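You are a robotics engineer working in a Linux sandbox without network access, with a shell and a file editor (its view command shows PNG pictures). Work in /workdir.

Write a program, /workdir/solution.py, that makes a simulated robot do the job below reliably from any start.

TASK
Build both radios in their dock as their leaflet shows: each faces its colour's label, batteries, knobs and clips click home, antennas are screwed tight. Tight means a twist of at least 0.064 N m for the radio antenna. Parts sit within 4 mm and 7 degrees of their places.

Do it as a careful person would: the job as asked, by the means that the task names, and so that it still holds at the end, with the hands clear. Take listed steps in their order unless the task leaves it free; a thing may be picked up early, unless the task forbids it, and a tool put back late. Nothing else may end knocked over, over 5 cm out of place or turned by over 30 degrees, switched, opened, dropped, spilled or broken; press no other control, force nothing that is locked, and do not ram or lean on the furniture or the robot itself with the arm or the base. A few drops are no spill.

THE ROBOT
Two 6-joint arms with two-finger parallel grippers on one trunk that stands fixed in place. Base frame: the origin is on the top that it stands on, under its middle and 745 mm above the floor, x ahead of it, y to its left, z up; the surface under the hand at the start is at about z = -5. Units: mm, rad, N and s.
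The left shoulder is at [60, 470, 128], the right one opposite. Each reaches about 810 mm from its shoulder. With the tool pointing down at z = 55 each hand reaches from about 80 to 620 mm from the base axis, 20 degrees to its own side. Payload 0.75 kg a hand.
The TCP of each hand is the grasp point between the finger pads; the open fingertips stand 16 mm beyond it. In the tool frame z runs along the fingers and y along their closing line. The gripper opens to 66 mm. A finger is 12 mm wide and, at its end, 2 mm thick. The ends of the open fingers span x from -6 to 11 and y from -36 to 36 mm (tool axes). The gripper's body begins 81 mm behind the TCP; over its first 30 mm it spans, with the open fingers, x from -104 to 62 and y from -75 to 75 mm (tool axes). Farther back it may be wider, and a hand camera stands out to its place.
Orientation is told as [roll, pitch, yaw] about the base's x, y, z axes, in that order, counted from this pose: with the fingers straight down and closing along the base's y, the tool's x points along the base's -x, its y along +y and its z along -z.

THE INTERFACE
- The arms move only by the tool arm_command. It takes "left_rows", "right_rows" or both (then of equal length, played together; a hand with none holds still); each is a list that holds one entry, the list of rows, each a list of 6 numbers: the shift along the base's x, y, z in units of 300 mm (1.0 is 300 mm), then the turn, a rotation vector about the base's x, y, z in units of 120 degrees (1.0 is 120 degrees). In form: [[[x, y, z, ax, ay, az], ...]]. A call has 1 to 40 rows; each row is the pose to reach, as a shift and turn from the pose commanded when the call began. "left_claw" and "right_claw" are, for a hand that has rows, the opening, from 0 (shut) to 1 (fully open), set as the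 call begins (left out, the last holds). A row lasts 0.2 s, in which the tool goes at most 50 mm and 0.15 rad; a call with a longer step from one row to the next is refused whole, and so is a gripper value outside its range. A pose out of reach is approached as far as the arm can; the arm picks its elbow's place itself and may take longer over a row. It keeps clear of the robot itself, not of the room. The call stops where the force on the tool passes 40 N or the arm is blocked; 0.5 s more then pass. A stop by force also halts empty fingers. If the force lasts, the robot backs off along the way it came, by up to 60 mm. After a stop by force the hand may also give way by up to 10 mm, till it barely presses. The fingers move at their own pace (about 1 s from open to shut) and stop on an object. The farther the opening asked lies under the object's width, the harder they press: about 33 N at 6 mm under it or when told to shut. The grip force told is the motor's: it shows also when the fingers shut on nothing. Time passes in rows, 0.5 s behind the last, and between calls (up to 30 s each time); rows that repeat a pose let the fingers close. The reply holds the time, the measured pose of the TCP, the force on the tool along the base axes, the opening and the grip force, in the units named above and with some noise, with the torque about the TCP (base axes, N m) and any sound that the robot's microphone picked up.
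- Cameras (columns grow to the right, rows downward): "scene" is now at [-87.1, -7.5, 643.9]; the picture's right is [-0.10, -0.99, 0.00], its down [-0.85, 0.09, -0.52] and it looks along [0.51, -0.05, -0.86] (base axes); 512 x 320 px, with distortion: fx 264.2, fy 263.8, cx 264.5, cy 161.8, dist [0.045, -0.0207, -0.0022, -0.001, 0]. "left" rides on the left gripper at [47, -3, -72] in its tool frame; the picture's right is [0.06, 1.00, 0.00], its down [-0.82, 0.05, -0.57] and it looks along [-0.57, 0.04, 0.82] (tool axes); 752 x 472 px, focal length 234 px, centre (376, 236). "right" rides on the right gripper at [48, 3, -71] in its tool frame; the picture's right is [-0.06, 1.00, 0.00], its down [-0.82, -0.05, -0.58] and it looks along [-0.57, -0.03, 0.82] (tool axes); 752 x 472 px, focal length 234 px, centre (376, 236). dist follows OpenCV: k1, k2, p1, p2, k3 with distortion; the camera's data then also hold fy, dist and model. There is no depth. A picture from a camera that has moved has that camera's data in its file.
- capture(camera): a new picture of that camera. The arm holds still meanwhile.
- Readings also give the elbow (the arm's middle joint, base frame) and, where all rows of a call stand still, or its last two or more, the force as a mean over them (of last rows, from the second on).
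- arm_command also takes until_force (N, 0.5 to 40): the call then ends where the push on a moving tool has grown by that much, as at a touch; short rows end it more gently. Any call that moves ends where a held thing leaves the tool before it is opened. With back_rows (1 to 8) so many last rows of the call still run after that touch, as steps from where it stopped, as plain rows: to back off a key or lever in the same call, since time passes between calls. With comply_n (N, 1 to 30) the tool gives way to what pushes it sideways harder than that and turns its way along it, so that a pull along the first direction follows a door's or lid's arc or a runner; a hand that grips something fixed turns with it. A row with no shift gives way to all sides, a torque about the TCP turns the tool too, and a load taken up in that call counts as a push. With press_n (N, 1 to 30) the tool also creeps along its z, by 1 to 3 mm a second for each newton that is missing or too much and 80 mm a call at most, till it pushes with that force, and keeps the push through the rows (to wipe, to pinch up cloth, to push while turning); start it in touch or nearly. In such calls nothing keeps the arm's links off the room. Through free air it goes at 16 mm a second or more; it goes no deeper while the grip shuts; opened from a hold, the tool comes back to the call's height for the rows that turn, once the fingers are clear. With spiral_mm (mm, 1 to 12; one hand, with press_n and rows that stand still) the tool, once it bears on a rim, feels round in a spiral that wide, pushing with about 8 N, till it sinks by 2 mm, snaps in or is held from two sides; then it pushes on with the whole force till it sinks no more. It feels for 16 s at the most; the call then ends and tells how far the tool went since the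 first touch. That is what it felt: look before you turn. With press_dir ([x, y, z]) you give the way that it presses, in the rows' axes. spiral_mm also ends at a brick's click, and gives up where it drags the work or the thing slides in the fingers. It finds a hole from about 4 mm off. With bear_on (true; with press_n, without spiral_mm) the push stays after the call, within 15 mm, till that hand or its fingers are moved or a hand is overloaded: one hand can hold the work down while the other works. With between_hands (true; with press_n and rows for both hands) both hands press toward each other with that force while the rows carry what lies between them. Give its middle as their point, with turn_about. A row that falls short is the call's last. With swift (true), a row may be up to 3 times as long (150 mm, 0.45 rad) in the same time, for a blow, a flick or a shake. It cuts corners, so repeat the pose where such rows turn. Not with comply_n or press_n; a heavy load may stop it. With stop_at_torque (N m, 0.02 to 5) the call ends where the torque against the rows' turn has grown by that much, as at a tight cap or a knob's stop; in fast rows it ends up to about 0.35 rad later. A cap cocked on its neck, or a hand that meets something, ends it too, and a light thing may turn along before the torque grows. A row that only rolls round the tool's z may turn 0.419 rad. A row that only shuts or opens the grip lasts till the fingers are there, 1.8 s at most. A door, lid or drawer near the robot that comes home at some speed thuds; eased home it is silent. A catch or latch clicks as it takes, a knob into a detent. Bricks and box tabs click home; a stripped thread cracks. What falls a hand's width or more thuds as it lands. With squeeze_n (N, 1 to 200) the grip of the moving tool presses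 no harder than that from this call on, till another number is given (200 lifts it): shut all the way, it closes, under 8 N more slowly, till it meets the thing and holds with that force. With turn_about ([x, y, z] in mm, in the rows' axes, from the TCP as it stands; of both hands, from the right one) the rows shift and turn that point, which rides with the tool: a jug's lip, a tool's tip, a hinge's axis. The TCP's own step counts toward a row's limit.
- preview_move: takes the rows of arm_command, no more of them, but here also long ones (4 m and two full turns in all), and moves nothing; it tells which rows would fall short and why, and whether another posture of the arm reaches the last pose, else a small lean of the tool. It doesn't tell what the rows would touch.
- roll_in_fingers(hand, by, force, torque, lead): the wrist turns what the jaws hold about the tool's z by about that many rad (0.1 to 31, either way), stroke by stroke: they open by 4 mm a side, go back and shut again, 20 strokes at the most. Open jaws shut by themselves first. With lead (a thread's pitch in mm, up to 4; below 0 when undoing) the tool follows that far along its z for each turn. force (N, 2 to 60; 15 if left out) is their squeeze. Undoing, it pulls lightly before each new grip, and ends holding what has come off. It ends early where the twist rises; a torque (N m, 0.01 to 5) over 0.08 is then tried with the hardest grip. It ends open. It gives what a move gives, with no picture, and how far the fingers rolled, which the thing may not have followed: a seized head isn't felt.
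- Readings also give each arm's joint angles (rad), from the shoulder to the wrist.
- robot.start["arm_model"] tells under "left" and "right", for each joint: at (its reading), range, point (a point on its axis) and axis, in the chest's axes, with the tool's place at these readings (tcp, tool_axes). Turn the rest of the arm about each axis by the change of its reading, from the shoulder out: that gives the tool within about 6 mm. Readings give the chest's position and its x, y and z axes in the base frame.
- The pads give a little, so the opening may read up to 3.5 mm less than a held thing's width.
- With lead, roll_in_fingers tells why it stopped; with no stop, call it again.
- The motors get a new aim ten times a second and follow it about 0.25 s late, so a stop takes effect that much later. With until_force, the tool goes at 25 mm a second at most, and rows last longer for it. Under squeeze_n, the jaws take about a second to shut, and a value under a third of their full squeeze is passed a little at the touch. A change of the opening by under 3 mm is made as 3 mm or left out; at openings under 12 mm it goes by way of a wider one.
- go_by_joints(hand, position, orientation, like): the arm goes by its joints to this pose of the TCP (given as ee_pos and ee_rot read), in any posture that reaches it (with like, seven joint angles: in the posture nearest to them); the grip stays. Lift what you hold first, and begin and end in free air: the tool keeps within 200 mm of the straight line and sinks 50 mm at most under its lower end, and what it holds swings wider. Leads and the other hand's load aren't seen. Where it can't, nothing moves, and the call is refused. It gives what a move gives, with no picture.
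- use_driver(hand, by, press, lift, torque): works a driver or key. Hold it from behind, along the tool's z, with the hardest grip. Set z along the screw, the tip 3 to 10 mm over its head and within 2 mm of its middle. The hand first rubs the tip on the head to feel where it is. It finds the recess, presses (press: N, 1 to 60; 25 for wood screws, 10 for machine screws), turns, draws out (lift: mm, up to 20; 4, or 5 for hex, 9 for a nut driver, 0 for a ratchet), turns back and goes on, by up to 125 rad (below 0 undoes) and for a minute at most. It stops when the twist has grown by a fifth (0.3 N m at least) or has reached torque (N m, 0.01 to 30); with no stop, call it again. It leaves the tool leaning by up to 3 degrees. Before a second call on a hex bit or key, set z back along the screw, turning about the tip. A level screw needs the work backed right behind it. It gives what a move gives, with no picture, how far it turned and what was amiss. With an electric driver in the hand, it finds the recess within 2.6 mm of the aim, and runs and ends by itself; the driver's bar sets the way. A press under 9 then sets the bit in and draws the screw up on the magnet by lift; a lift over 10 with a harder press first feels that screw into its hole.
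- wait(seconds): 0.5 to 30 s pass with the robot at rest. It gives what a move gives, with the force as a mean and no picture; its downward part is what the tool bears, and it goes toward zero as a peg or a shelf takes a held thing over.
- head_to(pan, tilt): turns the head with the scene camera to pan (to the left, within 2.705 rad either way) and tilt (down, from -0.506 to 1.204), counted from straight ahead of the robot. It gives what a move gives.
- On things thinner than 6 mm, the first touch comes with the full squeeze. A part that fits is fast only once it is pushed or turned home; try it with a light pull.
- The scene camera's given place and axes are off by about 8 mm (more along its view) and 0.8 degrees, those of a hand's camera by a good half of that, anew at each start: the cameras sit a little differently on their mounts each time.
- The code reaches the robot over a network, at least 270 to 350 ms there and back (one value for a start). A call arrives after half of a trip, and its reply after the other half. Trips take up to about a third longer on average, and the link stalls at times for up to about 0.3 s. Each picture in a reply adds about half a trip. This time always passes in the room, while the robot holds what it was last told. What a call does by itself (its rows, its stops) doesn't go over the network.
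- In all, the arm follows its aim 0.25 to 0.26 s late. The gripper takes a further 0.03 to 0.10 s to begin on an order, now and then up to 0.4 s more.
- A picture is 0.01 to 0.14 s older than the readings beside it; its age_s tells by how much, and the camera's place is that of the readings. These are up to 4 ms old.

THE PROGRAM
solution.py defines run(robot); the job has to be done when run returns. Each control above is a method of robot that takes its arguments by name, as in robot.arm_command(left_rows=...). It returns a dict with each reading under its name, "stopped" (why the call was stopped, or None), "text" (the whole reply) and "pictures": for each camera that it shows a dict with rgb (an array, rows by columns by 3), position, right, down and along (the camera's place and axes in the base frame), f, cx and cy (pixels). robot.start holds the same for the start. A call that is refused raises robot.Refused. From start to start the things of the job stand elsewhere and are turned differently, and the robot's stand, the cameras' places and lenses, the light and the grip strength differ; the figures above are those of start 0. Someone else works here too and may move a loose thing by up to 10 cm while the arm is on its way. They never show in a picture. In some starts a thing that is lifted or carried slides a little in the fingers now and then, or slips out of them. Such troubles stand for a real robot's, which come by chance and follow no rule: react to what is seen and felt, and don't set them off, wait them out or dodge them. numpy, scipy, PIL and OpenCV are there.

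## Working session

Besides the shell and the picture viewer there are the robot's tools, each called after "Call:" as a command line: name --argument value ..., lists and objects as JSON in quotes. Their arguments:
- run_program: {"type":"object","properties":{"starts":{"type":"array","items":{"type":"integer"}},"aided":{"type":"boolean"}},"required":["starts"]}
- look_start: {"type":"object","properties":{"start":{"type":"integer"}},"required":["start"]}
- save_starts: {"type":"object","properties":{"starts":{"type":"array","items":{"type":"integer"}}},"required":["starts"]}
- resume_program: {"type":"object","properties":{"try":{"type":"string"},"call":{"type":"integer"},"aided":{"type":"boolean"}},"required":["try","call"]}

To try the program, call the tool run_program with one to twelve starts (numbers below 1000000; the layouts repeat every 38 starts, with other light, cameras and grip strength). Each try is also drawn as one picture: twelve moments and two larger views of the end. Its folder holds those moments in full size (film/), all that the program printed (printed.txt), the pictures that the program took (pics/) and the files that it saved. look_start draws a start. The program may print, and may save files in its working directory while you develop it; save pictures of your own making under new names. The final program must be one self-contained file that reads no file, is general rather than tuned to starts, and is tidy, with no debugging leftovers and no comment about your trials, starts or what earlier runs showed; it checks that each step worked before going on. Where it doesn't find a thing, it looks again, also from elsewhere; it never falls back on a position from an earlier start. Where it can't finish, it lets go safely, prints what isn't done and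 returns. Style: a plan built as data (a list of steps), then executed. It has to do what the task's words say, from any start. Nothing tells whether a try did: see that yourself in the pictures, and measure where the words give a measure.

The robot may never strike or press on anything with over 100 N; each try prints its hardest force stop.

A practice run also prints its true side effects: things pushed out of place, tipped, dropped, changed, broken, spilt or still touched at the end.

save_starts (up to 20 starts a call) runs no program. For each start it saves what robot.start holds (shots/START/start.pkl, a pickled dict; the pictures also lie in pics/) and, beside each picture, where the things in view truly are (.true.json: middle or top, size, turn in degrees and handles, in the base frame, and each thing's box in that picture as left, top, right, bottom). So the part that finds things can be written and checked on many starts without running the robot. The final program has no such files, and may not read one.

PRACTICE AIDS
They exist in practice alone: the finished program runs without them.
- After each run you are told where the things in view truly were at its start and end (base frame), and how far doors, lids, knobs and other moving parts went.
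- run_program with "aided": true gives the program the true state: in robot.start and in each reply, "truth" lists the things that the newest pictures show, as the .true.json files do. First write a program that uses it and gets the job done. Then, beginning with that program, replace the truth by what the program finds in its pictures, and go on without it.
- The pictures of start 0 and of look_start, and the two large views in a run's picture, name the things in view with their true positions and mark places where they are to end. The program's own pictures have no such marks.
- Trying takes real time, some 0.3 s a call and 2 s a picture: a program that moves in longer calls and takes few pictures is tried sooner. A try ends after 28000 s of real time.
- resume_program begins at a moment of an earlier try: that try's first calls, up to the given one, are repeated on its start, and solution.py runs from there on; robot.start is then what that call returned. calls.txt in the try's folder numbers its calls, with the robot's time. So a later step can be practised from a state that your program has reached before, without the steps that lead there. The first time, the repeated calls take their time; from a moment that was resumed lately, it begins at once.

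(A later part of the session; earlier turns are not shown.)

```bash
cd /workdir; cat src/i_skills.py src/j_job.py; cat dev/t_62.py dev/t_bite.py dev/both.sh dev/clean.sh dev/mk.sh
```

```text
# ---------------------------------------------------------------- handling parts

THREAD, TIGHT = 6 * np.pi, .09  # the turn of an antenna till it seats, and the twist to reach, in N m
PLAY_IN_DOCK = doubt((1, 1, .1), (.8, .6, 1.2))


def approach(bench, part, move):
    """Looks at a loose part from close by and brings the tool to it."""
    arm, part.pose = move.arm, move.start
    bench.reach(arm, backed(part.pose @ move.grip.pose, STAND_OFF), move.grip.opening)
    bench.confirm(part, bench.look(arm))
    tool = part.pose @ move.grip.pose
    near = arm.eased(backed(tool, 20))
    with bench.trying(tool):
        arm.slide(near)
        arm.trim(near, PINCH, 1.2, 3)
        arm.slide(tool, 7)
        arm.trim(tool, PINCH, 1.2)
        if length(carry(arm.tool, PINCH) - carry(tool, PINCH)) > (3 if move.purpose == RESCUE else 5):
            raise Setback("the fingers did not get to the " + part.kind.name)


def holds(arm, move):
    return -4.5 < arm.gap - move.grip.width < (4.5 if move.purpose == RESCUE else 2)


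def check_hold(arm, move):
    if not holds(arm, move):
        raise Setback("the part is not in the fingers")


def take(bench, part, move):
    arm, grip = move.arm, move.grip
    approach(bench, part, move)
    arm.grip(0, squeeze_n=200)
    off = change(pose(PINCH), inv(arm.tool) @ part.pose @ grip.pose @ pose(PINCH)) * (1, 0, 1, .5, 1, 0)
    bench.views = []
    arm.load, arm.grasp = part, grip.pose @ pose(PINCH) @ inv(moved(pose(PINCH), off))
    trace("  gripped", arm.gap, off * [1, 1, 1, 57, 57, 57])  # DEBUG
    with bench.trying(arm.tool):
        check_hold(arm, move)
    arm.slide(lifted(arm.tool, 15), 8)
    clear = arm.eased(lifted(arm.tool, LIFT - 15))
    if hand_room(clear[None], hand_balls(arm.gap, part.shape, arm.grasp)[-1:], bench.leaflets)[0] > 0:
        arm.slide(clear)
    check_hold(arm, move)


def see_load(bench, arm, host=None, least_share=.35):
    """Measures how the load sits in the fingers and where its host stands.

    Returns the frame that turns a true pose of the tool into the pose that its readings then give.
    """
    view, part = bench.look(arm), arm.load
    tool = view.pose @ inv(arm.model.mount())
    down, spread, fits = unit(-tool[2, :3] * (1, 0, 1)), doubt((.6, .3, .6), (1, 4, 1)), []
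    spread[:3, :3] += 9 * np.outer(down, down)
    for turned, slid in itertools.product((0, -6, 6, -14, 14), (0, 3, 6, 9, 12, 16, -4)):
        part.pose = tool @ pose(PINCH + down * slid, rot(Y * turned * DEG)) @ pose(-PINCH) @ inv(arm.grasp)
        share = bench.refit(part, [view], tool @ pose(PINCH), spread, 8)
        off = change(tool @ pose(PINCH), part.pose @ arm.grasp @ pose(PINCH))
        fits.append((share - .006 * length(off[:3]) - (length(off[3:]) / (25 * DEG)) ** 2, share, part.pose))
        if share > .92 or (len(fits) > 6 and max(fit[1] for fit in fits) > .8):
            break
    _, share, part.pose = best_first(fits)[0]
    debug_view(bench, view, part, share, change(pose(PINCH), inv(tool) @ part.pose @ arm.grasp @ pose(PINCH)))  # DEBUG
    if share < least_share:
        raise Setback("the %s has turned in the fingers" % part.kind.name)
    arm.grasp = inv(part.pose) @ tool
    if host:
        share = bench.refit(host, [view], host.pose, PLAY_IN_DOCK)
        debug_view(bench, view, host, share)  # DEBUG
    return arm.tool @ inv(tool)


def hover(bench, arm, frame, height):
    bench.reach(arm, lifted(frame, height) @ pose(Y * 8 * (arm.load.kind in (BATTERIES, CLIPS))) @ arm.grasp)


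def let_go(arm, gap, push=0):
    """Opens the fingers, while the hand bears down with no more than the push, and draws them off."""
    arm.follow([arm.joints] * 2, push=push)
    if arm.load:
        arm.load.pose, arm.load.views = arm.tool @ inv(arm.grasp), []
    arm.load, tool = None, arm.tool
    arm.grip(gap)
    near, far = arm.eased(backed(tool, 20)), arm.eased(backed(tool, STAND_OFF))
    arm.follow(arm.paced([*arm.line(near), *arm.line(far, near)], 12))


def park(bench, part, move):
    """Puts the part down where it can be taken in a better way."""
    arm, hung = move.arm, any(np.allclose(move.end, hook) for hook in HOOKS)
    hover(bench, arm, move.end, 35)
    check_hold(arm, move)
    least_share = .75 if hung else 0 if move.purpose == RESCUE else .35  # a part taken askew turns toward the pads
    tool = see_load(bench, arm, None, least_share) @ move.end @ arm.grasp
    arm.slide(lifted(tool, 10), 8)
    arm.trim(lifted(tool, 10), PINCH, 1.2, 3)
    for push in (2, 4, 6):
        if arm.tool[2, 3] > tool[2, 3] + 1.2:
            arm.slide(tool, 4, push=push)
    trace("  parked", change(tool, arm.tool) * [1, 1, 1, 57, 57, 57], arm.force)  # DEBUG
    let_go(arm, move.grip.opening)
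    part.pose = move.end


def shove(bench, part, move):
    """Pushes the part along the ground with the shut fingers, unless it jams."""
    arm, way = move.arm, move.end @ inv(move.start)
    approach(bench, part, move)
    tool = part.pose @ move.grip.pose
    arm.slide(way @ tool, 5, push=0, until_force=14)
    trace("  shoved", way[:3, 3], change(part.pose @ move.grip.pose, arm.tool)[:3], arm.force, arm.gap)  # DEBUG
    part.pose, part.views, bench.views = pose((arm.tool - tool)[:3, 3] * (1, 1, 0)) @ part.pose, [], []
    let_go(arm, 0)


def free_hand(bench, part, move):
    """After a setback: puts down a part that is still held, and draws the fingers off."""
    arm = move.arm
    if arm.load:
        with suppress(Setback):
            check_hold(arm, move)
            arm.slide(arm.eased(lifted(arm.tool, 30)), 8)
            park(bench, part, move._replace(end=way_out(bench, part, move)))
            part.doubtful = True
    if arm.load:
        part.pose = arm.tool @ inv(arm.grasp)
        bench.forget(part)
        if arm.gap > 3:
            way = lifted(arm.tool, -np.arange(0, 400, 2)[:, None])
            room = hand_room(way, hand_balls(arm.gap, part.shape, arm.grasp), bench.things())
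            arm.slide(way[np.argmax(room < 1)], push=0)
    if arm.load or hand_room(arm.tool[None], hand_balls(arm.gap), bench.things())[0] < 10:
        let_go(arm, max(move.grip.opening, arm.gap + 6))


def sinks(arm, move, tool, enough):
    """Lowers the tool from this pose by degrees; returns whether it sank far enough before it met something."""
    for depth in np.arange(7, enough + 8, 2.5):
        arm.slide(lifted(tool, -depth), 4, push=0)
        check_hold(arm, move)
        sunk = tool[2, 3] - arm.tool[2, 3]
        trace("  entered", carry(arm.tool, PINCH) - carry(tool, PINCH), arm.force)  # DEBUG
        if sunk > enough or arm.snaps or depth - sunk > 5.5:
            break
    return sunk > enough or arm.snaps > 0


def feel_post(arm, home, step):
    """The height of the tool at which its load, held a little aside, stands on top of the post."""
    beside = lifted(pose(-5 * X) @ home, step.mouth)
    arm.slide(lifted(beside, 6), 8)
    arm.trim(lifted(beside, 5), inv(arm.grasp)[:3, 3], 1.2, 3)
    arm.slide(lifted(beside, -7), 4, push=2)
    trace("  post at", carry(arm.tool, PINCH) - carry(home, PINCH))  # DEBUG
    height = arm.tool[2, 3]
    arm.slide(lifted(beside, 6), 8)
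    return height


def insert(bench, part, move, step):
    """Lowers the part into its seat, feeling around for the mouth. Returns the tool's pose for the part at home."""
    arm, host = move.arm, bench.radios.get(step.side)
    arm.snaps, arm.pops, turn = 0, 0, inv(bench.seat(step)) @ move.end
    hover(bench, arm, move.end, step.mouth + (25 if host else 40))
    home = see_load(bench, arm, host) @ bench.seat(step) @ turn @ arm.grasp
    rim = feel_post(arm, home, step) if part.kind is ANTENNAS else np.inf
    for attempt in range(18):
        aside = pose(rot(Z * 2.4 * attempt) @ X * .65 * max(attempt - 1, 0) ** .5 + Y * step.back)
        arm.slide(aside @ lifted(home, step.mouth + 6), 8)
        if attempt % 3 == 0:
            home = see_load(bench, arm, host) @ bench.seat(step) @ turn @ arm.grasp
        arm.trim(aside @ lifted(home, step.mouth + 5), PINCH if part.kind is CLIPS else inv(arm.grasp)[:3, 3], .9, 3)
        if sinks(arm, move, aside @ lifted(home, step.mouth), np.clip(step.mouth / 3, 3, 5.5)):
            arm.slide(pose(-Y * step.back) @ home, 7, push=3)
            trace("  lowered", change(home, arm.tool) * [1, 1, 1, 57, 57, 57], arm.force, float(rim - arm.tool[2, 3]))  # DEBUG
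            if arm.tool[2, 3] < rim - 2.7:
                return pose(-Y * step.back) @ home
    raise Setback("the %s does not go into its place" % part.kind.name)


def set_down(bench, move, step, home):
    arm = move.arm
    for force in (6, 12):
        if arm.tool[2, 3] > home[2, 3] + 2.5:
            arm.slide(home, 4, push=force)
    if arm.tool[2, 3] > home[2, 3] + 9:
        raise Setback("the %s sticks on the dock's rim" % step.kind.name)
    let_go(arm, move.grip.opening)


def clicks(arm, tool, bias, count=1):
    """Presses down at this pose, harder and harder and against any drift, till so many clicks are heard."""
    aside = bias
    for force in (12, 20, 28, 30, 32, 34):
        if arm.clicks < count:
            arm.follow([arm.model.joints(pose(aside) @ tool)] * 4, push=force)
            aside = np.clip(aside + (carry(tool, PINCH) - carry(arm.tool, PINCH)) * (1, 1, 0), -7, 7)
            trace("  pressed", force, arm.clicks, change(tool, arm.tool) * [1, 1, 1, 57, 57, 57], arm.force)  # DEBUG
    return arm.clicks >= count


def press_on_top(bench, arm, step):
    """Presses a part that is in its seat with the shut fingertips."""
    view, host = bench.look(arm), bench.radios[step.side]
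    bench.refit(host, [view], host.pose, PLAY_IN_DOCK)
    seat = arm.model.camera(arm.joints) @ inv(view.pose) @ bench.seat(step)
    top = carry(seat, step.kind.shape.high * Z + 3 * step.back * Y)
    tools = arm.eased(pose(top, DOWN) @ SPINS @ pose((-PAD_X, 0, -TIP_Z)))
    tool = tools[access_costs(bench, arm, lifted(tools, 4), 0, 0, arm.load).argmin()]
    bench.reach(arm, lifted(tool, 35), 0)
    arm.trim(lifted(tool, 18), PINCH)
    arm.slide(tool, 4, push=3)
    clicks(arm, tool, -3 * step.back * Y, arm.clicks + 1)
    let_go(arm, 0)
    arm.grip(OPEN)


def click_home(bench, move, step, home):
    """Presses the part in and lets it go; a knob or clip that has not clicked has to be seen in its seat first."""
    arm = move.arm
    clicks(arm, home, -2 * step.back * Y)
    if not arm.snaps and step.kind is not BATTERIES:
        see_load(bench, arm, bench.radios[step.side])
        trace("  unclicked", arm.load.middle - carry(bench.seat(step), arm.load.shape.middle))  # DEBUG
        if length(arm.load.middle - carry(bench.seat(step), arm.load.shape.middle)) > 4.5:
            raise Setback("the %s missed its seat" % step.kind.name)
    let_go(arm, move.grip.opening, 5)


def screw_tight(bench, move, step, home):
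    """Turns the antenna in, stroke by stroke; the light grip slips before the thread can come to harm."""
    arm, neck, rolled = move.arm, bench.seat(step) @ pose(Z * 49), 0
    arm.follow([arm.joints] * 2, push=0)
    arm.load.pose, arm.load = bench.seat(step), None
    span = 2.75 if arm.joints[4] < 1.75 else 2.05
    while rolled < 2 * THREAD:
        arm.grip(28)
        arm.roll(-span - arm.joints[5], .35)
        upright = pose(neck[:3, 3], rot(swing(arm.tool[:3, 2], -neck[:3, 2])) @ arm.tool[:3, :3]) @ pose(-X * PAD_X / 3)
        view = bench.look(arm)
        arm.trim(arm.model.camera(arm.joints) @ inv(view.pose) @ upright, Z * 12, 1.1)
        arm.grip(0, squeeze_n=24)
        check_hold(arm, move)
        arm.follow([arm.joints] * 2, push=5)  # a loose antenna would follow a rising hand off its post
        stopped = arm.roll(2 * span - .4, .25, stop_at_torque=TIGHT)
        rolled += max(arm.joints[5] + span, 2)
        trace("  stroke", rolled, "twist %.3f" % arm.twist, arm.force, arm.tool[:3, 3] - neck[:3, 3], arm.gap)  # DEBUG
        if holds(arm, move) and (stopped or arm.twist > TIGHT):
            twists = []
            for angle in (.3, .1, .1):
                arm.roll(angle, .06)
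                twists.append(arm.twist * holds(arm, move))
            trace("  twists", np.array(twists) * 100)  # DEBUG
            if np.median(twists) > TIGHT and rolled > .85 * THREAD:
                print("An antenna is tight at %.3f N m." % np.median(twists))
                return let_go(arm, 40, 8)
    raise Setback("the antenna does not come tight")


# ---------------------------------------------------------------- the job

PATIENCE, MOST_MOVES, MOST_SEARCHES = 10, 28, 9  # setbacks, moves and searches of the table in one step
COLOURS = {-1: "yellow", 1: "blue"}
POCKETS = {side: (50 * side, 0, POCKET_Z) for side in SIDES}

# seat: the part's place in its radio, or a body's in the dock; mouth: how far above it the part begins to be guided;
# back: how far toward the radio's back it is held on the way in
Step = namedtuple("Step", "kind side seat mouth back fasten")
PLAN = [Step(YELLOW_BODY, -1, POCKETS[-1], 22, 0, set_down),
        Step(BLUE_BODY, 1, POCKETS[1], 22, 0, set_down),
        *[Step(BATTERIES, side, (0, 10, 26), 59, 1, click_home) for side in SIDES],
        *[Step(GREY_KNOBS, side, (0, -9, 110), 8, 0, click_home) for side in SIDES],
        *[Step(RED_KNOBS, side, (19.3, -9, 110), 8, 0, click_home) for side in SIDES],
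        *[Step(CLIPS, side, (0, 13, 49), 7, .5, click_home) for side in SIDES],
        *[Step(ANTENNAS, side, (-19.3, -9, 110), 9, 0, screw_tight) for side in SIDES]]


def check_clicks(bench, arm, part, step):
    """Presses on the radio's parts, the newest first, while one has not clicked or has popped out again."""
    wanted = step.fasten is click_home
    bench.parts.remove(part)
    try:
        for other in PLAN[PLAN.index(step)::-1]:
            if other.side == step.side and other.fasten is click_home and arm.clicks < wanted:
                press_on_top(bench, arm, other)
    finally:
        bench.parts.append(part)
    if arm.clicks < wanted:
        raise Setback("the %s did not click home" % step.kind.name)


def sits_in_dock(bench, arm, radio, side):
    """Looks whether a radio sits in the pocket on that side."""
    view = bench.look(arm)
    share = bench.refit(radio, [view], radio.pose, PLAY_IN_DOCK)
    debug_view(bench, view, radio, share)  # DEBUG
    off = change(pose(POCKETS[side]), radio.pose)
    return share > .5 and length(off[:3]) < 4 and length(off[3:]) < 6 * DEG


def build_in(bench, arm, part, step):
    """Counts the part as built in; a body has to be seen in its pocket first."""
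    part.pose, radio = bench.seat(step), bench.radios.get(step.side)
    if radio:
        radio.shape = radio.shape.joined(part.shape, step.seat)
        bench.parts.remove(part)
        radio.doubtful = not sits_in_dock(bench, arm, radio, step.side)
        radio.doubtful and trace("  RADIO DOUBTFUL")  # DEBUG
    elif sits_in_dock(bench, arm, part, step.side):
        bench.radios[step.side] = part
    else:
        raise Setback("the %s does not sit in the dock" % part.kind.name)
    bench.needed.remove(step.kind)


def advance(bench, step):
    """Moves the step's part once: into its seat, or to where it is easier to take. Returns whether it is built in."""
    part = bench.get(step)
    move = next_move(bench, part, step)
    trace("==", step.kind.name, step.side, move.arm.name, float(move.cost), "last" if move.purpose == SEAT else move.end[:3, 3], move.end[:3, 2], "lean", [round(np.arccos(-.99999 * (f @ move.grip.pose)[2, 2]) / DEG) for f in (move.start, move.end)], move.grip[1:], ["", "", "SKEW", "SHOVE"][move.purpose])  # DEBUG
    try:
        if move.purpose == SHOVE:
            shove(bench, part, move)
        elif move.purpose == SEAT:
            take(bench, part, move)
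            step.fasten(bench, move, step, insert(bench, part, move, step))
            check_clicks(bench, move.arm, part, step)
            build_in(bench, move.arm, part, step)
        else:
            take(bench, part, move)
            park(bench, part, move)
        part.doubtful, bench.focus = move.purpose in (SHOVE, RESCUE), part.middle
    except Setback as setback:
        trace("!", str(setback))  # DEBUG
        free_hand(bench, part, move)
        raise
    return move.purpose == SEAT


def carry_out(bench, step):
    """Does one step, with new attempts after setbacks."""
    troubles, bench.focus, bench.searches = [], 2000 * step.side * X, 0
    for _ in range(MOST_MOVES):
        try:
            if advance(bench, step):
                return
        except Setback as setback:
            troubles.append(str(setback))
            print("Setback: %s." % setback)
            trace("!!", troubles[-1])  # DEBUG
            if len(troubles) == PATIENCE or bench.searches >= MOST_SEARCHES:
                break
    raise Setback(troubles[-1] if troubles else "the %s could not be turned the right way" % step.kind.name)


def run(robot):
    bench, to_do = Bench(robot, [step.kind for step in PLAN]), list(PLAN)
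    try:
        bench.find_bearings()
        bench.survey()
        while to_do:
            carry_out(bench, to_do[0])
            to_do.pop(0)
        print("Both radios are built.")
    except Setback as setback:
        names = ["%s (%s radio)" % (step.kind.name, COLOURS[step.side]) for step in to_do]
        print("Stopped: %s. Not done: %s." % (setback, ", ".join(names)))
    for side, radio in bench.radios.items():
        if radio.doubtful:
            print("The %s radio was not clearly seen to sit in the dock." % COLOURS[side])
    for arm in bench.arms:
        if arm.model:
            with suppress(Setback):
                bench.withdraw(arm)
from t_bite import *
import resource
b=true_bench(18);p=[p for p in b.parts if p.kind is GREY_KNOBS][0]
print(resource.getrusage(0).ru_maxrss/1e3);t=time.time()
print(len(list(rescues(b,p))),resource.getrusage(0).ru_maxrss/1e3,time.time()-t)
from tools import *
def bite_of(shape,g,width):
    d=np.arange(0,14,.5);pts=np.array([[(PAD_X,s*(width/2-2.5),TIP_Z-k) for k in d] for s in SIDES])
    return ((Thing(shape).distance(carry(g,pts))<0)*d).max(1)
def play_of(shape,g,opening):
    return min(Thing(shape).distance(carry(backed(g,k),hand_balls(opening)[1][:,:3])).min() for k in (0,2,4,6,8,10,13))
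def show_move(m,p):
    w=m.grip.width
    return '%.1f %s %s w%.1f o%.0f'%(m.cost,m.arm.name[0],['seat','park','RESC','SHOVE'][m.purpose],w,m.grip.opening)+(' bite %s play %.1f'%(bite_of(p.shape,m.grip.pose,w),play_of(p.shape,m.grip.pose,m.grip.opening)) if m.purpose!=SHOVE else ' by %s'%(m.end-m.start)[:2,3].round())
if __name__=='__main__':
  for s in range(38)[int(sys.argv[1])::2]:
    b=true_bench(s)
    for kind in (YELLOW_BODY,BLUE_BODY,BATTERIES,GREY_KNOBS,RED_KNOBS,CLIPS):
        P=[p for p in b.parts if p.kind is kind]
        for p in P:
            if hold_costs(b,p,likenesses(kind,p.pose)).min()>12:
                step=[x for x in PLAN if x.kind is kind][0]
                t=time.time();ms=next_grasp(b,p,step)+sorted(rescues(b,p),key=lambda m:m.cost)[:1]+sorted(shoves(b,p),key=lambda m:m.cost)[:1]
                print(s,kind.name,p.middle.round(),' | '.join(show_move(m,p) for m in ms),'%.0fs'%(time.time()-t),flush=True)
        for p in P:
            if 'body' in kind.name:side=1 if kind is BLUE_BODY else -1;p.pose=pose(POCKETS[side]);b.radios[side]=p
            else:b.parts.remove(p)
#!/bin/sh
cd /workdir; cat src/*.py > dev/lib.py; cd dev; export OMP_NUM_THREADS=1; (python $1 0 > /tmp/a1 2>&1 & python $1 1 > /tmp/a2 2>&1; wait); cat /tmp/a1 /tmp/a2
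#!/bin/sh
# builds the final solution.py without the debugging lines
cd /workdir; cat src/*.py | grep -v '# DEBUG$' | python -c "
import sys,re
s=sys.stdin.read()
s=s.replace('''    except Setback as setback:
        free_hand''','''    except Setback:
        free_hand''')
s=re.sub(r'\n{4,}','\n\n\n',s)
open('solution.py','w').write(s)"
python -c "import ast;ast.parse(open('/workdir/solution.py').read())"; wc -l solution.py
#!/bin/sh
# usage: mk.sh [extra files]; builds dev/lib.py (library) and solution.py (library + extras)
cd /workdir; cat src/*.py > dev/lib.py; cat src/*.py "$@" > solution.py
```

```bash
cd /workdir; cat src/g_bench.py
```

```text
# ---------------------------------------------------------------- what the robot knows

TABLE_AREA = (-560, -320, 0), (560, 290, 1)
SLIP = 12  # how far a load may slide out of the fingers on its way
SLOTS = np.array([(s * x, 70, 8.0) for s in SIDES for x in (261, 279)])
HOLDERS = {ANTENNAS: [pose((s * 345, 70, 0)) for s in SIDES]}


def inside(spot, area):
    return all(area[0][k] < spot[k] < area[1][k] for k in (0, 1))


def around(spot, reach):
    return (spot[0] - reach, spot[1] - reach, 0), (spot[0] + reach, spot[1] + reach, 1)


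class Bench:
    """The arms, the things on the table and the pictures taken of them."""

    def __init__(self, robot, needed=()):
        self.robot, self.arms = robot, [Arm(robot, side) for side in SIDES]
        self.leaflets = [Thing(LEAFLET, pose((side * 270, 250, TABLE_Z))) for side in SIDES]
        self.scenery, self.parts, self.views = FIXTURES + self.leaflets, [], []
        self.radios, self.needed = {}, list(needed)
        self.focus = self.lost_at = None  # where the part in work was put down; where a part went missing
        self.overview, self.barred = None, []  # the head's view; tool poses that could not be reached
        self.losses = 0  # how often a part was lost since one was last found where it was expected
        self.searches = 0  # how often the whole table was searched in the step at hand

    def other(self, arm):
        return self.arms[arm.side < 0]

    def things(self, *apart):
        return [thing for thing in self.scenery + self.parts if thing not in apart]

    def obstacles(self, arm, *apart):
        return self.things(arm.load, *apart) + arm_as_things(self.other(arm))

    def seat(self, step):
        return self.radios.get(step.side, DOCK).pose @ pose(step.seat)

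    def admit(self, part):
        self.parts.append(part.flip(X) if part.kind in KNOBS and hole_on_top(part) > 0 else part)

    def forget(self, part):
        self.parts.remove(part)
        self.lost_at, self.views, self.losses = part.middle if self.losses % 3 < 2 else None, [], self.losses + 1

    def confirm(self, part, view):
        """Brings a part's pose up to date by a new view; a part that is not there any more is forgotten."""
        for older in (4, 0):
            part.views = [view] + part.views[:older]
            self.refit(part, part.views, pose(part.middle), doubt((2, 2, .3), (.7, .7, 4)))
            share = self.share(part, [view])
            if share > .7:
                break
        contrast, amount = clearness(part, [view], self.things())
        debug_view(self, view, part, share)  # DEBUG
        trace("  confirm", float(contrast / (amount + .01)), float(amount), float(hole_on_top(part)) if part.kind in KNOBS else "")  # DEBUG
        if part.kind in KNOBS and hole_on_top(part) > .05:
            part.flip(X).doubtful = share < .4
            raise Setback("the %s lies the other way round" % part.kind.name)
        least_share, least_contrast = max(.6 - .2 * self.losses, .3), .27 if part.kind is GREY_KNOBS else .35
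        if amount > 8 and (share < least_share or contrast / amount < least_contrast - .03 * min(self.losses, 3)):
            self.forget(part)
            raise Setback("the %s is not where it was" % part.kind.name)
        self.losses = 0

    def is_free(self, part, frame):
        points = carry(frame, part.shape.points)
        return all(other.distance(points).min() > 2 for other in self.parts if other is not part)

    def travel(self, arm, goal, gap=None):
        """Goes to these joint angles by a free way; if an end is narrow, the fingers stay close all the way."""
        balls, things = hand_balls(max(arm.gap, gap or 0), arm.load and arm.load.shape, arm.grasp), self.obstacles(arm)
        if gap is not None and arm_room(arm, np.array([arm.joints, goal]), balls, things).min() < 10:
            arm.grip(min(gap, arm.gap))
            self.travel(arm, goal)
            return arm.grip(gap)
        if arm.load:
            balls.append(balls[-1] + (0, 0, SLIP, 0))
        way = find_way(arm, goal, balls, things)
        if way is None:
            raise Setback("no free way for the %s arm" % arm.name)
        arm.follow(arm.paced(way), gap, dwell=2)

    def withdraw(self, arm):
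        if np.abs(arm.joints - arm.rest).max() > .1:
            self.travel(arm, arm.rest)

    @contextmanager
    def trying(self, tool):
        """Bars a tool pose from later plans if what is done with it ends in a setback."""
        self.barred.append(tool)
        yield
        self.barred.pop()

    def reach(self, arm, tool, gap=None):
        self.withdraw(self.other(arm))
        with self.trying(tool):
            self.travel(arm, np.clip(arm.model.joints(arm.eased(tool)), LOWEST - .05, HIGHEST + .05), gap)

    def find_bearings(self):
        for arm in self.arms:
            arm.follow(arm.paced([arm.rest]), OPEN)
        for pan, tilt in ((0, 1), (.35, .9), (-.35, .9), (0, .7), (0, 1.2)):
            picture = self.robot.capture(camera="scene")["pictures"]["scene"]
            self.overview = View(picture, camera_pose(picture))
            base = find_dock(self.overview)
            if base is not None:
                break
            self.robot.head_to(pan=pan, tilt=tilt)
        else:
            raise Setback("the dock was not found")
        self.scenery.append(Thing(TRUNK, base))
        for arm in self.arms:
            arm.model = Calibration(base @ arm.shoulder, arm.mount)
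            arm.base = Thing(ARM_BASE, arm.model.shoulder())
            self.scenery.append(arm.base)

    def look(self, arm):
        view = arm.capture()
        if arm.load:
            arm.load.pose = arm.tool @ inv(arm.grasp)
        if locate_camera(view, arm.model.camera_doubt(arm.joints), self.parts) > .5:
            arm.model.add(arm.joints, view.pose, fixture_pull(view, self.parts, 2))
        self.views.append(view)
        return view

    def refit(self, part, views, pivot, spread, reach=12):
        """Lays a part on the views' edges, so many pixels off at most; its spread is about the pivot pose.

        Returns the share of its outline that fits.
        """
        before, things = part.pose, self.things()
        attached, axes = inv(pivot) @ before, np.kron(np.eye(2), pivot[:3, :3])
        spread, outlines = axes @ spread @ axes.T, [view.outline(part, things) for view in views]
        ballots = [view.ballot(outline, pivot[:3, 3], reach)
                   for view, outline in zip(views, outlines) if len(outline[0])]

        def merit(frames, slack):
            steps = change(pivot, frames)
            return sum(count(steps, slack) for count in ballots) - .5 * (steps @ np.linalg.inv(spread) * steps).sum(1)

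        def pull(frame, reach):
            part.pose = frame @ attached
            return sum(view.pull(view.outline(part, things), frame[:3, 3], reach) for view in views)

        start = hunt(pivot, 2 * spread, merit, (4, 3, 3, 2, 2))
        part.pose = settle(start, pull, (4, 3, 2, 2), spread, pivot) @ attached
        if part.kind.round:
            part.pose = pose(part.pose[:3, 3], rot(swing(before[:3, 2], part.pose[:3, 2])) @ before[:3, :3])
        return self.share(part, views)

    def support(self, part, views):
        return sum(view.support(view.outline(part, self.things())) for view in views)

    def share(self, part, views):
        return share_of(self.support(part, views))

    def identify(self, kind, middles, views):
        """The part that these rough poses of its middle lead to, and how clearly the views show it (0 to 1)."""
        things = self.things()
        guesses = best_first(sharpened(kind, middle, views[:5], things) for middle in middles)
        parts = [part for merit, part in guesses[:3] if merit > .1]
        if not parts:
            return 0, None
        if not kind.round:
            parts += [Part(kind, parts[0].pose, views).flip(axis) for axis in (X, Y, Z)]
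        if kind is CLIPS:
            parts += laid_flat(parts[0])
        for part in parts:
            self.refit(part, views, pose(part.middle), doubt(2, 1.5 if kind in KNOBS else 5), 8)
        part = max(parts, key=lambda part: (
            self.has_room(part), (clearness(part, views, things) + self.support(part, views)) @ (1, -.5)))
        contrast, amount = clearness(part, views, things)
        score = contrast / (amount + part.shape.radius / 2)
        return (score + self.share(part, views)) / 2 - off_grey(part, views) if kind is GREY_KNOBS else score, part

    def missing(self):
        wanted = Counter(self.needed)
        wanted.subtract(part.kind for part in self.loose())
        return [kind for kind, count in wanted.items() if count > 0]

    def loose(self):
        return [part for part in self.parts if part not in self.radios.values()]

    def has_room(self, part):
        points, others = carry(part.pose, part.shape.points), [other for other in self.parts if other is not part]
        depths = [points[:, 2] - ground_under(points)] + [thing.distance(points) for thing in self.things(part, DOCK)]
        return (points[:, 2].min() > TABLE_Z - 3.5 and all(np.mean(depth < -2) < .2 for depth in depths)
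                and all(part.distance(other.middle) > 0 < other.distance(part.middle) for other in others)
                and all(length(part.middle - other.middle) > 6 for other in others if other.kind is part.kind))

    def find_by_ink(self, ink, area):
        """Guesses, each a score and a part, at the missing parts of this ink."""
        clues = [(view, evidence(view, ink, self.things())) for view in self.views]
        for patch in inked_patches(clues, area):
            def worth(clue):
                told = sample(clue[1], clue[0].project(patch + 15 * Z), True, 0) != 0
                return told.mean() / length(clue[0].eye - patch.mean(0)) ** 2

            near, guesses = sorted(clues, key=worth, reverse=True)[:8], [(0, None)]
            for kind in self.missing():
                if kind.ink == ink and 9 * len(patch) > kind.footprint / 3 and guesses[-1][0] < .7:
                    middles = [holder @ pose(kind.shape.middle) for holder in HOLDERS.get(kind, []) * 2
                               if length(patch - holder[:3, 3]).min() < 15]
                    middles += rough_poses(kind, patch, near, 10)
                    guesses.append(self.identify(kind, middles, [view for view, _ in near[:6]]))
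            yield best_first(guesses)[0]

    def find_grey(self, area):
        """Guesses at the grey knobs, which hardly differ from the ground."""
        turns = [rot(Z * heading * DEG) @ rot(X * 90 * DEG) for heading in range(0, 180, 20)] + [np.eye(3)]
        for spot in faint_spots(self.views, self.things(), area) + [spot for spot in SLOTS if inside(spot, area)]:
            near = [view for view in sorted(self.views, key=lambda view: length(view.eye - spot))
                    if view.shows(spot) and in_sight(view.eye, spot, self.things())][:6]
            middles = resting(GREY_KNOB, np.array(turns), spot) @ pose(GREY_KNOB.middle)
            if BOARD_RIM.distance(spot * (1, 1, 0)) < 15:
                middles = [*middles, *[pose(spot * (1, 1, 0) + Z, rot(Z * heading * DEG) @ rot(X * tilt * DEG))
                                       for tilt in (55, 90) for heading in range(0, 360 if tilt < 90 else 180, 30)]]
            yield self.identify(GREY_KNOBS, middles, near)

    def detect(self, area, clear_grey=.55):
        """Looks for the missing parts in the views at hand; clear finds are taken first, as they may hide others."""
        for ink, clear in ((YELLOW, .58), (BLUE, .58), (RED, .58), (DARK, .7), (GREY, clear_grey)):
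            while any(kind.ink == ink for kind in self.missing()):
                known, guesses = len(self.parts), self.find_grey(area) if ink == GREY else self.find_by_ink(ink, area)
                for score, part in best_first(guesses):
                    bar = .45 if len(self.parts) == known and ink != GREY else clear
                    if part:  # DEBUG
                        part.score = score, self.share(part, part.views)  # DEBUG
                        debug_guess(self, part, score > bar and part.kind in self.missing() and self.has_room(part))  # DEBUG
                    if score > bar and part.kind in self.missing() and self.has_room(part):
                        self.admit(part)
                        part.doubtful = (ink == GREY or score < clear or self.share(part, part.views) < .84
                                         or (part.kind in KNOBS and hole_on_top(part) > -.2))
                if len(self.parts) == known:
                    break
            for view in self.views:
                view.blurred.clear()

    def viewpoints(self, arm, points, lowest):
        """Free postures from which the hand's camera looks down on the points, and how well each shows each point."""
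        low, high = points.min(0) - 120, points.max(0) + 120
        lean = rot(DICE.normal(size=(2000, 3)) * (.25, .25, 0))
        tools = pose(DICE.uniform((*low[:2], lowest), (*high[:2], 215), (2000, 3)),
                     lean @ rot(Z * DICE.uniform(-np.pi, np.pi, (2000, 1))) @ DOWN)
        joints = arm.model.joints(tools[lean[:, 2, 2] > .87])
        joints = np.vstack([joints[within_limits(joints)], arm.rest])
        room = arm_room(arm, joints, hand_balls(OPEN), self.obstacles(arm), 35)
        joints = joints[room >= room.max()]
        probe = View(self.robot.start["pictures"][arm.name], arm.mount)
        probe.blind = probe.cover(fingers_at(np.eye(4), OPEN), 25)
        probe.blind[:30] = probe.blind[:, :60] = probe.blind[:, -60:] = 1
        cameras = arm.model.camera(joints)
        nearness = np.minimum(1, (lowest + 90) / length(points - cameras[:, None, :3, 3]))
        return joints, probe.shows(carry(arm.mount @ inv(cameras), points)) * nearness ** 3

    def tour(self, arm, joints, worth, count):
        """Looks from those of the postures that together show the most."""
        seen, novelty, views = np.zeros(worth.shape[1]), np.ones(len(joints)), []
        self.withdraw(self.other(arm))
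        for _ in range(2 * count):
            best = np.argmax(novelty * (worth / (.5 + seen) ** 2).sum(1))
            novelty = np.minimum(novelty, length(joints - joints[best]))
            with suppress(Setback):
                self.travel(arm, joints[best], OPEN)
                views.append(self.look(arm))
                seen += worth[best]
            if len(views) == count:
                return views
        raise Setback("the %s arm finds no place to look from" % arm.name)

    def sweep(self, arm, area, count, lowest=190):
        return self.tour(arm, *self.viewpoints(arm, lattice(*area, 40).reshape(-1, 3), lowest), count)

    def inspect(self, part):
        """Looks at a doubtful part from close by and from several sides, and makes it out anew."""
        arm, spot, things = self.arms[int(part.middle[0] > 0)], part.middle, self.things(part)
        joints, worth = self.viewpoints(arm, spot[None], 85)
        best = np.argsort(-worth[:, 0])[:120]
        eyes = arm.model.camera(joints[best])[:, :3, 3]
        free = np.array([[in_sight(eye, spot, things)] for eye in eyes])
        facing = unit(eyes - spot) @ part.pose[:3, :3] * (.7, .7, 1.3)
        views = self.tour(arm, joints[best], worth[best] * free * np.maximum(np.c_[facing, -facing], 0) ** 2, 3)
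        self.parts.remove(part)
        known = len(self.parts)
        self.views += [view for view in part.views if view not in self.views]
        self.detect(around(spot, part.shape.radius + 15))
        if len(self.parts) == known:
            score, again = self.identify(part.kind, [part.pose @ pose(part.shape.middle)] * 3, views)
            if score > .6 and self.has_room(again):
                self.admit(again)
        for found in self.parts[known:]:
            found.doubtful = False

    def nooks(self, kind):
        """Groups of spots, with their height over the ground, where such a part shows only by its outline."""
        corner, top = lattice((55, 55, 0), (131, 131, 1), 15).reshape(-1, 3), lattice((-8, -8, 62), (9, 9, 63), 8)
        feet = [carry(arm.base.pose, corner * (1, arm.side, 1)) * (1, 1, 0) for arm in self.arms if kind.ink == DARK]
        posts = [top + (s * 325, -30, 0) for s in SIDES if kind is CLIPS]
        return [spots.reshape(-1, 3) for spots in (*feet, *posts, lattice((-90, -40, 0), (91, 41, 1), 20))]

    def search_nook(self, step, spots):
        """Looks for the step's part on an arm's foot, on a post, or on the dock and in its seat."""
        kind, shape, middle = step.kind, step.kind.shape, spots.mean(0)
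        views = self.sweep(self.arms[int(middle[0] + step.side > 0)], around(middle, 61), 6, 130)
        frames = [frame for turn, penalty in turns_of(kind, 30) if not penalty
                  for frame in lifted(resting(shape, turn, spots), middle[2]) if self.has_room(Part(kind, frame))]
        if DOCK.distance(middle) < 1:
            frames += [self.seat(step) @ pose(Z * height) for height in np.linspace(0, step.mouth, 9)]
        found = best_first(sharpened(kind, frame @ pose(shape.middle), views, self.things()) for frame in frames)
        score, part = self.identify(kind, [part.pose @ pose(shape.middle) for _, part in found[:150]], views)
        if part:  # DEBUG
            part.score = score, self.share(part, part.views)  # DEBUG
            trace("  in nook", middle, len(frames), float(score))  # DEBUG
            debug_guess(self, part, score > .5 and self.has_room(part))  # DEBUG
        if score > .5 and self.has_room(part):
            self.admit(part)

    def get(self, step):
        """A loose part for the step: one on the dock, else the nearest to the focus. Looks for lost ones."""
        searches, nooks = 0, []
        for _ in range(22):
            parts = [part for part in self.loose() if part.kind is step.kind]
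            if self.lost_at is not None:
                spot, self.lost_at = self.lost_at, None
                self.sweep(self.arms[int(spot[0] > 0)], around(spot, 121), 5, 150)
                self.detect(around(spot, 230))
                nooks = [spots for spots in self.nooks(step.kind) if length((spots - spot)[:, :2]).min() < 90]
            elif nooks and step.kind in self.missing():
                self.search_nook(step, nooks.pop())
            elif parts:
                part = min(parts, key=lambda part: (ground_under(part.middle) <= 0, length(part.middle - self.focus)))
                if not part.doubtful:
                    return part
                self.inspect(part)
            elif searches < 3:
                searches, self.searches, self.views = searches + 1, self.searches + 1, []
                for arm in self.arms:
                    self.sweep(arm, around((arm.side * 260, -10), 261), 6 + 2 * searches, 170)
                self.detect(TABLE_AREA, .57 - .03 * searches)
                nooks = self.nooks(step.kind) if searches == 2 else []
        raise Setback("no %s was found" % step.kind.name)

    def see_fingers(self, arm, views):
        """Calibrates the camera's mount by the fingers, which stand out in the mean of the views."""
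        view = View(self.robot.start["pictures"][arm.name], arm.model.mount())
        view.rgb, fingers = np.mean([v.rgb for v in views], 0).astype(np.uint8), fingers_at(np.eye(4), OPEN)

        def pull(mount, reach):
            view.pose = mount
            return view.pull(view.outlines(fingers), view.eye, reach) * np.r_[np.ones(6), -1]

        mount = settle(view.pose, pull, (14, 10, 7, 5, 3, 2, 2), arm.model.spread[12:, 12:] + doubt(.5, .2))
        arm.model.add_fingers(mount, pull(mount, 2))
        blind = view.cover(fingers, 4)
        for view in views:
            view.blind = blind

    def survey(self):
        for arm in self.arms:
            views = self.sweep(arm, around((0, 0), 61), 3) + self.sweep(arm, around((arm.side * 240, -10), 221), 7)
            self.see_fingers(arm, views)
            arm.base.pose = arm.model.shoulder()
            place_base(arm.base, views)
        for leaflet in self.leaflets:
            place_leaflet(leaflet, [self.overview, *self.views])
        self.detect(TABLE_AREA)
```

```bash
cd /workdir; cat dev/x_aid.py dev/x1.py dev/ed.py; cat dev/t_62c.py dev/t_62e.py; cat dev/t_ub.py; ls; ls runs 2>/dev/null | tail -20
```

```text
import pickle
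np.set_printoptions(precision=1,suppress=True,linewidth=200)
class Rec:
    """Wraps the robot, logs calls."""
    def __init__(s,r): s._r=r;s.start=r.start;s.Refused=r.Refused;s.log=[('start',{},r.start)];s.f=open('log.pkls','wb');pickle.dump(s.log[0],s.f)
    def __getattr__(s,n):
        def f(**kw):
            o=getattr(s._r,n)(**kw);pickle.dump((n,kw,o),s.f);s.f.flush();s.log.append((n,kw,{k:v for k,v in o.items() if k!='pictures'}))
            x=[l for l in o.get('text','').split('\n') if l and not l.startswith(('left','right','chest','head','time_s','stops so far'))]
            if x and n!='capture':trace('  [%d %s]'%(len(s.log)-1,n),' | '.join(x)[:300])
            return o
        return f
def true_dock(T):
    A=sorted([t['centre'] for t in T if 'antenna' in t['name']],key=lambda c:-c[1]);A=np.array(A,float)
    R=rot(swing(X,unit((A[-1]-A[0])*(1,1,0))));return pose((A[0]+A[-1])/2-R@(0,70,42.5),R)
HALF={'body':59,'battery':39,'clip':34,'grey':11,'red':8.5,'antenna':42.5,'leaflet':132.5}
def true_pose(t,dock):
    h=[v for k,v in HALF.items() if k in t['name']]
    return inv(dock)@pose(t['centre'],rot(Z*t['yaw']*DEG)@rot(X*t['tilt']*DEG))@pose(-Z*(h[0] if h else 0))
KN={'yellow radio body':YELLOW_BODY,'blue radio body':BLUE_BODY,'battery pack':BATTERIES,'belt clip':CLIPS,'grey channel knob':GREY_KNOBS,'red volume knob':RED_KNOBS,'radio antenna':ANTENNAS}
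def use_truth(b):
    T=[]
    for n,kw,o in b.robot.log:
        for t in o.get('truth') or []:
            if not any(t['name']==u['name'] and length(np.subtract(t['centre'],u['centre']))<14 for u in T):T.append(t)
    b.D=true_dock(T)
    b.scenery[-2:]=[Thing(LEAFLET,true_pose(t,b.D)) for t in T if 'leaf' in t['name']]
    b.parts=[Part(KN[t['name']],true_pose(t,b.D)) for t in T if t['name'] in KN]
    for p in b.parts:p.views=[v for v in b.views if v.shows(p.middle[None])[0] and length(v.eye-p.middle)<400]
def tell(b,part):
    T=[t for t in b.robot.log[-1][2].get('truth') or [] if KN.get(t['name']) is part.kind]
    if T:
        t=min(T,key=lambda t:length(true_pose(t,b.D)[:3,3]-part.pose[:3,3]))
        trace('   truth',part.kind.name,true_pose(t,b.D)[:3,3],'tilt',t['tilt'],'rv',rotvec(true_pose(t,b.D)[:3,:3])/DEG,'| est',part.pose[:3,3],rotvec(part.pose[:3,:3])/DEG if not part.kind.round else part.pose[:3,2]/DEG)
import sys,types
_m=types.ModuleType('lib');_m.__dict__.update({k:v for k,v in globals().items() if not k.startswith('__')});sys.modules['lib']=_m
for _v in list(_m.__dict__.values()):
    if isinstance(_v,type) and _v.__module__ in('<run_path>','__main__'):_v.__module__='lib'
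def _named(robot):
    d={k:v for k,v in _m.__dict__.items() if isinstance(v,(Shape,Thing,Kind))};d.update({'STAND%d'%i:t for i,t in enumerate(STANDS)});d['robot']=robot;return d
def save(b,name):
    ids={id(v):k for k,v in _named(b.robot).items()}
    class P(pickle.Pickler):
        def persistent_id(s,o):return ids.get(id(o))
    with open(name,'wb') as f:P(f).dump((b,b.robot.start));pickle.dump(DICE.bit_generator.state,f)
    trace('saved',name,'at call',len(b.robot.log)-1)
def restore(robot,name):
    class U(pickle.Unpickler):
        def persistent_load(s,k):return _named(robot)[k]
    f=open(name,'rb');b,robot.start=U(f).load();DICE.bit_generator.state=pickle.load(f) if f.peek(1) else DICE.bit_generator.state;return b
def nearest_truth(b,o,kind,at):
    T=[t for t in o.get('truth') or [] if KN.get(t['name']) is kind]
    return min(T,key=lambda t:length(true_pose(t,b.D)[:3,3]-at)) if T and hasattr(b,'D') else None
def debug_view(b,v,part,share,step=None):
    n=len(b.robot.log)-1;t=nearest_truth(b,b.robot.log[-1][2],part.kind,part.pose[:3,3]);o=['  #%d'%n,part.kind.name,'%.2f'%share]
    if step is not None:o+=['moved',step*[1,1,1,57,57,57]]
    if t:
        P=true_pose(t,b.D);m=part.kind.shape.middle*Z;o+=['true',carry(P,m)-part.pose[:3,:3]@m,'err',carry(part.pose,m)-carry(P,m),'tilt %d/%.0f'%(t['tilt'],np.arccos(part.pose[2,2]*.999999)/DEG)]
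    trace(*o)
    z=2
    if getattr(debug_view,'n',0)!=n:debug_view.im=cv2.resize(v.rgb[:400,126:626,::-1],None,fx=z,fy=z,interpolation=cv2.INTER_CUBIC)
    debug_view.n=n;im=debug_view.im
    for p in (v.project(v.outline(part,b.things())[0])+.5-(126,0))*z-.5:cv2.circle(im,(int(p[0]*8),int(p[1]*8)),5,(0,255,0),-1,cv2.LINE_AA,3)
    cv2.imwrite('v%04d.jpg'%n,im)
def debug_truth(b,arm,step):
    t=nearest_truth(b,b.robot.capture(camera=arm.name),step.kind,b.seat(step)[:3,3])
    if t:trace('     true',true_pose(t,b.D)[:3,3],t['yaw'],t['tilt'])
def debug_guess(b,p,ok):
    if not hasattr(b,'D'):
        T=[t for n,kw,o in b.robot.log for t in o.get('truth') or []]
        if T:b.D=true_dock(T)
    o=['  found' if ok else '     rejected',p.kind.name,p.middle,'%.2f/%.2f'%p.score,'tilt %.0f'%(np.arccos(p.pose[2,2]*.99999)/DEG)]+(['hole %.2f'%hole_on_top(p)] if p.kind in KNOBS else [])
    T=[t for n,kw,r in b.robot.log[-60:] for t in r.get('truth') or [] if KN.get(t['name']) is p.kind]
    if T:o+=['err %.1f'%min(length(carry(inv(b.D),t['centre'])-p.middle) for t in T)]
    if ok or p.score[0]>.6:trace(*o)
def _gs(v):return {k:x for k,x in v.__dict__.items() if k not in('tone','white')}|{'blurred':{}}
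View.__getstate__=_gs
def steps(b,k0):
    import time
    for k,step in list(enumerate(PLAN))[k0:]:
        trace('cpu',time.process_time());save(b,'state%d.pkl'%k);
        try:carry_out(b,step)
        except Setback as r:print('FAILED',k,r);trace('FAILED',k,str(r));break
    else:trace('DONE')
    for a in b.arms:b.withdraw(a)
def run(robot):
    robot=Rec(robot)
    try:
        if RESUME:steps(restore(robot,'/workdir/runs/%s/state%d.pkl'%RESUME),RESUME[1])
        else:b=Bench(robot,[s.kind for s in PLAN]);b.find_bearings();b.survey();steps(b,0)
    finally:
        import resource,time;trace('peak MB',resource.getrusage(0).ru_maxrss//1024,'cpu',time.process_time())
RESUME=None
def sub(f,a,b,c=1):
    import glob
    f=glob.glob('/workdir/src/%s_*.py'%f)[0] if len(f)==1 else f
    s=open(f).read();assert a in s,(f,a);open(f,'w').write(s.replace(a,b,c))
def cut(f,a,z,b):
    "replace from a up to (not including) z; z=None: to the end"
    import glob
    f=glob.glob('/workdir/src/%s_*.py'%f)[0] if len(f)==1 else f
    s=open(f).read();i=s.index(a);j=len(s) if z is None else s.index(z,i+1);open(f,'w').write(s[:i]+b+s[j:])
from t_bite import *
def cleared(s):
    b=true_bench(s);b.parts=[p for p in b.parts if p.kind is ANTENNAS]
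    for side,k in ((-1,YELLOW_BODY),(1,BLUE_BODY)):
        r=Part(k,pose(POCKETS[side]));b.parts.append(r);b.radios[side]=r
        for st in PLAN[2:8]:
            if st.side==side:r.shape=r.shape.joined(st.kind.shape,st.seat)
    return b
if __name__=='__main__':
  b=cleared(18);sgn=SIDES[int(sys.argv[1])]
  for yaw in range(0,360,60):
    for tilt in (90,87):
      p=Part(CLIPS,resting(CLIP,rot(Z*yaw*DEG)@rot(Y*sgn*tilt*DEG),np.array([185,-30,0.])));b.parts.append(p);t=time.time()
      print(sgn,yaw,tilt,'%.1f'%hold_costs(b,p,p.pose[None]).min(),[(show_move(m,p),m.end[2,:3]) for m in next_grasp(b,p,PLAN[9])],'%.0fs'%(time.time()-t));b.parts.remove(p)
from t_62c import *
CASES=[(CLIPS,9,[Y*90,Y*-90,X*180]),(BATTERIES,3,[Y*90,Y*-90,X*180]),(BLUE_BODY,1,[Y*90,Y*-90,X*90,X*-96]),(GREY_KNOBS,5,[X*180]),(RED_KNOBS,7,[X*180]),(ANTENNAS,11,[X*90,X*0])]
for s in ((18,3),(16,33))[int(sys.argv[1])]:
  for kind,n,tilts in CASES:
    b=true_bench(s);b.parts=[p for p in b.parts if p.kind is ANTENNAS]
    for st in PLAN[:n]:
        if st.side in b.radios:r=b.radios[st.side];r.shape=r.shape.joined(st.kind.shape,st.seat)
        else:r=Part(st.kind,pose(st.seat));b.parts.append(r);b.radios[st.side]=r
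    for tilt in tilts:
      for yaw,spot in ((40,(200,-30,0.)),(250,(-220,10,0.))):
        p=Part(kind,resting(kind.shape,rot(Z*yaw*DEG)@rot(tilt*DEG),np.array(spot)));b.parts.append(p);t=time.time();o=[]
        for k in range(7):
            ms=next_grasp(b,p,PLAN[n])
            if not ms:o.append('NONE');break
            m=ms[0];o.append('%s%.0f/%.0f>%s'%(m.arm.name[0],m.grip.width,m.cost,'seat' if m.purpose==SEAT else '%.0f'%(np.arccos(m.end[2,2]*.99999)/DEG)));p.pose=m.end
            if m.purpose==SEAT:break
        print(s,kind.name,tilt,yaw,*o,'%.0fs'%(time.time()-t),flush=True);b.parts.remove(p)
"rebuilds the survey of an unaided run from its pictures"
from t_mkb import *
def pic(j):
    p=json.load(open(j));p['rgb']=cv2.imread(j[:-4]+'png')[...,::-1];return p
def unaided_bench(run):
    f='/tmp/ub_%s.pkl'%run
    if os.path.exists(f):return load(f)
    s=int(run.split('start')[1]);st=pickle.load(open(f'/workdir/shots/{s}/start.pkl','rb'));r=R2(st);r.last=st;b=Bench(r,[x.kind for x in PLAN])
    for k,j in sorted((int(x.split('/')[-1].split('_')[0]),x) for x in glob.glob(f'/workdir/runs/{run}/pics/*.json')):
        c=j.split('_')[-1][:-5]
        if k==0:continue
        r.next={'pictures':{c:pic(j)}}
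        if c=='scene':b.find_bearings();continue
        a=b.arms[c=='right'];a.joints=joints_for(inv(a.shoulder)@camera_pose(r.next['pictures'][c])@inv(a.mount));a.gap=OPEN;b.look(a);vs=[v for v in b.views if v.arm is a]
        if len(vs)==10:b.see_fingers(a,vs)
        if len(b.views)==20:break
    b.truth=truth(s);b.D=true_dock(b.truth);r.next=None;dump(b,f);return b
def leaf_err(b,l):
    T=[true_pose(t,b.D) for t in b.truth if 'leaf' in t['name']];T=[P for P in T if P[0,3]*l.pose[0,3]>0]
    return (T[0][:2,3].round(),(change(T[0],l.pose)*[1,1,1,1,1,57])[[0,1,5]].round()) if T else None
if __name__=='__main__':
    b=unaided_bench('046_start3427')
    for l in b.leaflets:place_leaflet(l,[b.overview]+b.views);print(leaf_err(b,l))
    l=b.leaflets[0];V=sorted([b.overview]+b.views,key=lambda v:-v.shows(carry(pose((-270,250,-10)),LEAFLET.points)).sum())[:6];ims=[]
    for v in V:
        im=v.rgb[...,::-1].copy()
        for p in v.project(carry(l.pose,np.hstack(leaflet_lines(1))[0])):cv2.circle(im,tuple(np.clip(p,-9,999).astype(int)),1,(0,255,0),-1)
        ims.append(cv2.resize(im,(500,314),interpolation=cv2.INTER_AREA))
    show(ims,3)
dev
pics
runs
shots
solution.py
src
start0
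060_start6876
060_start6904
060_start6914
060_start6990
060_start7066
061_start5736
061_start6876
061_start6914
061_start6990
061_start7066
062_start7613
062_start7616
062_start7617
062_start7618
062_start7620
062_start7626
062_start7629
062_start7634
062_start7636
062_start7674
```

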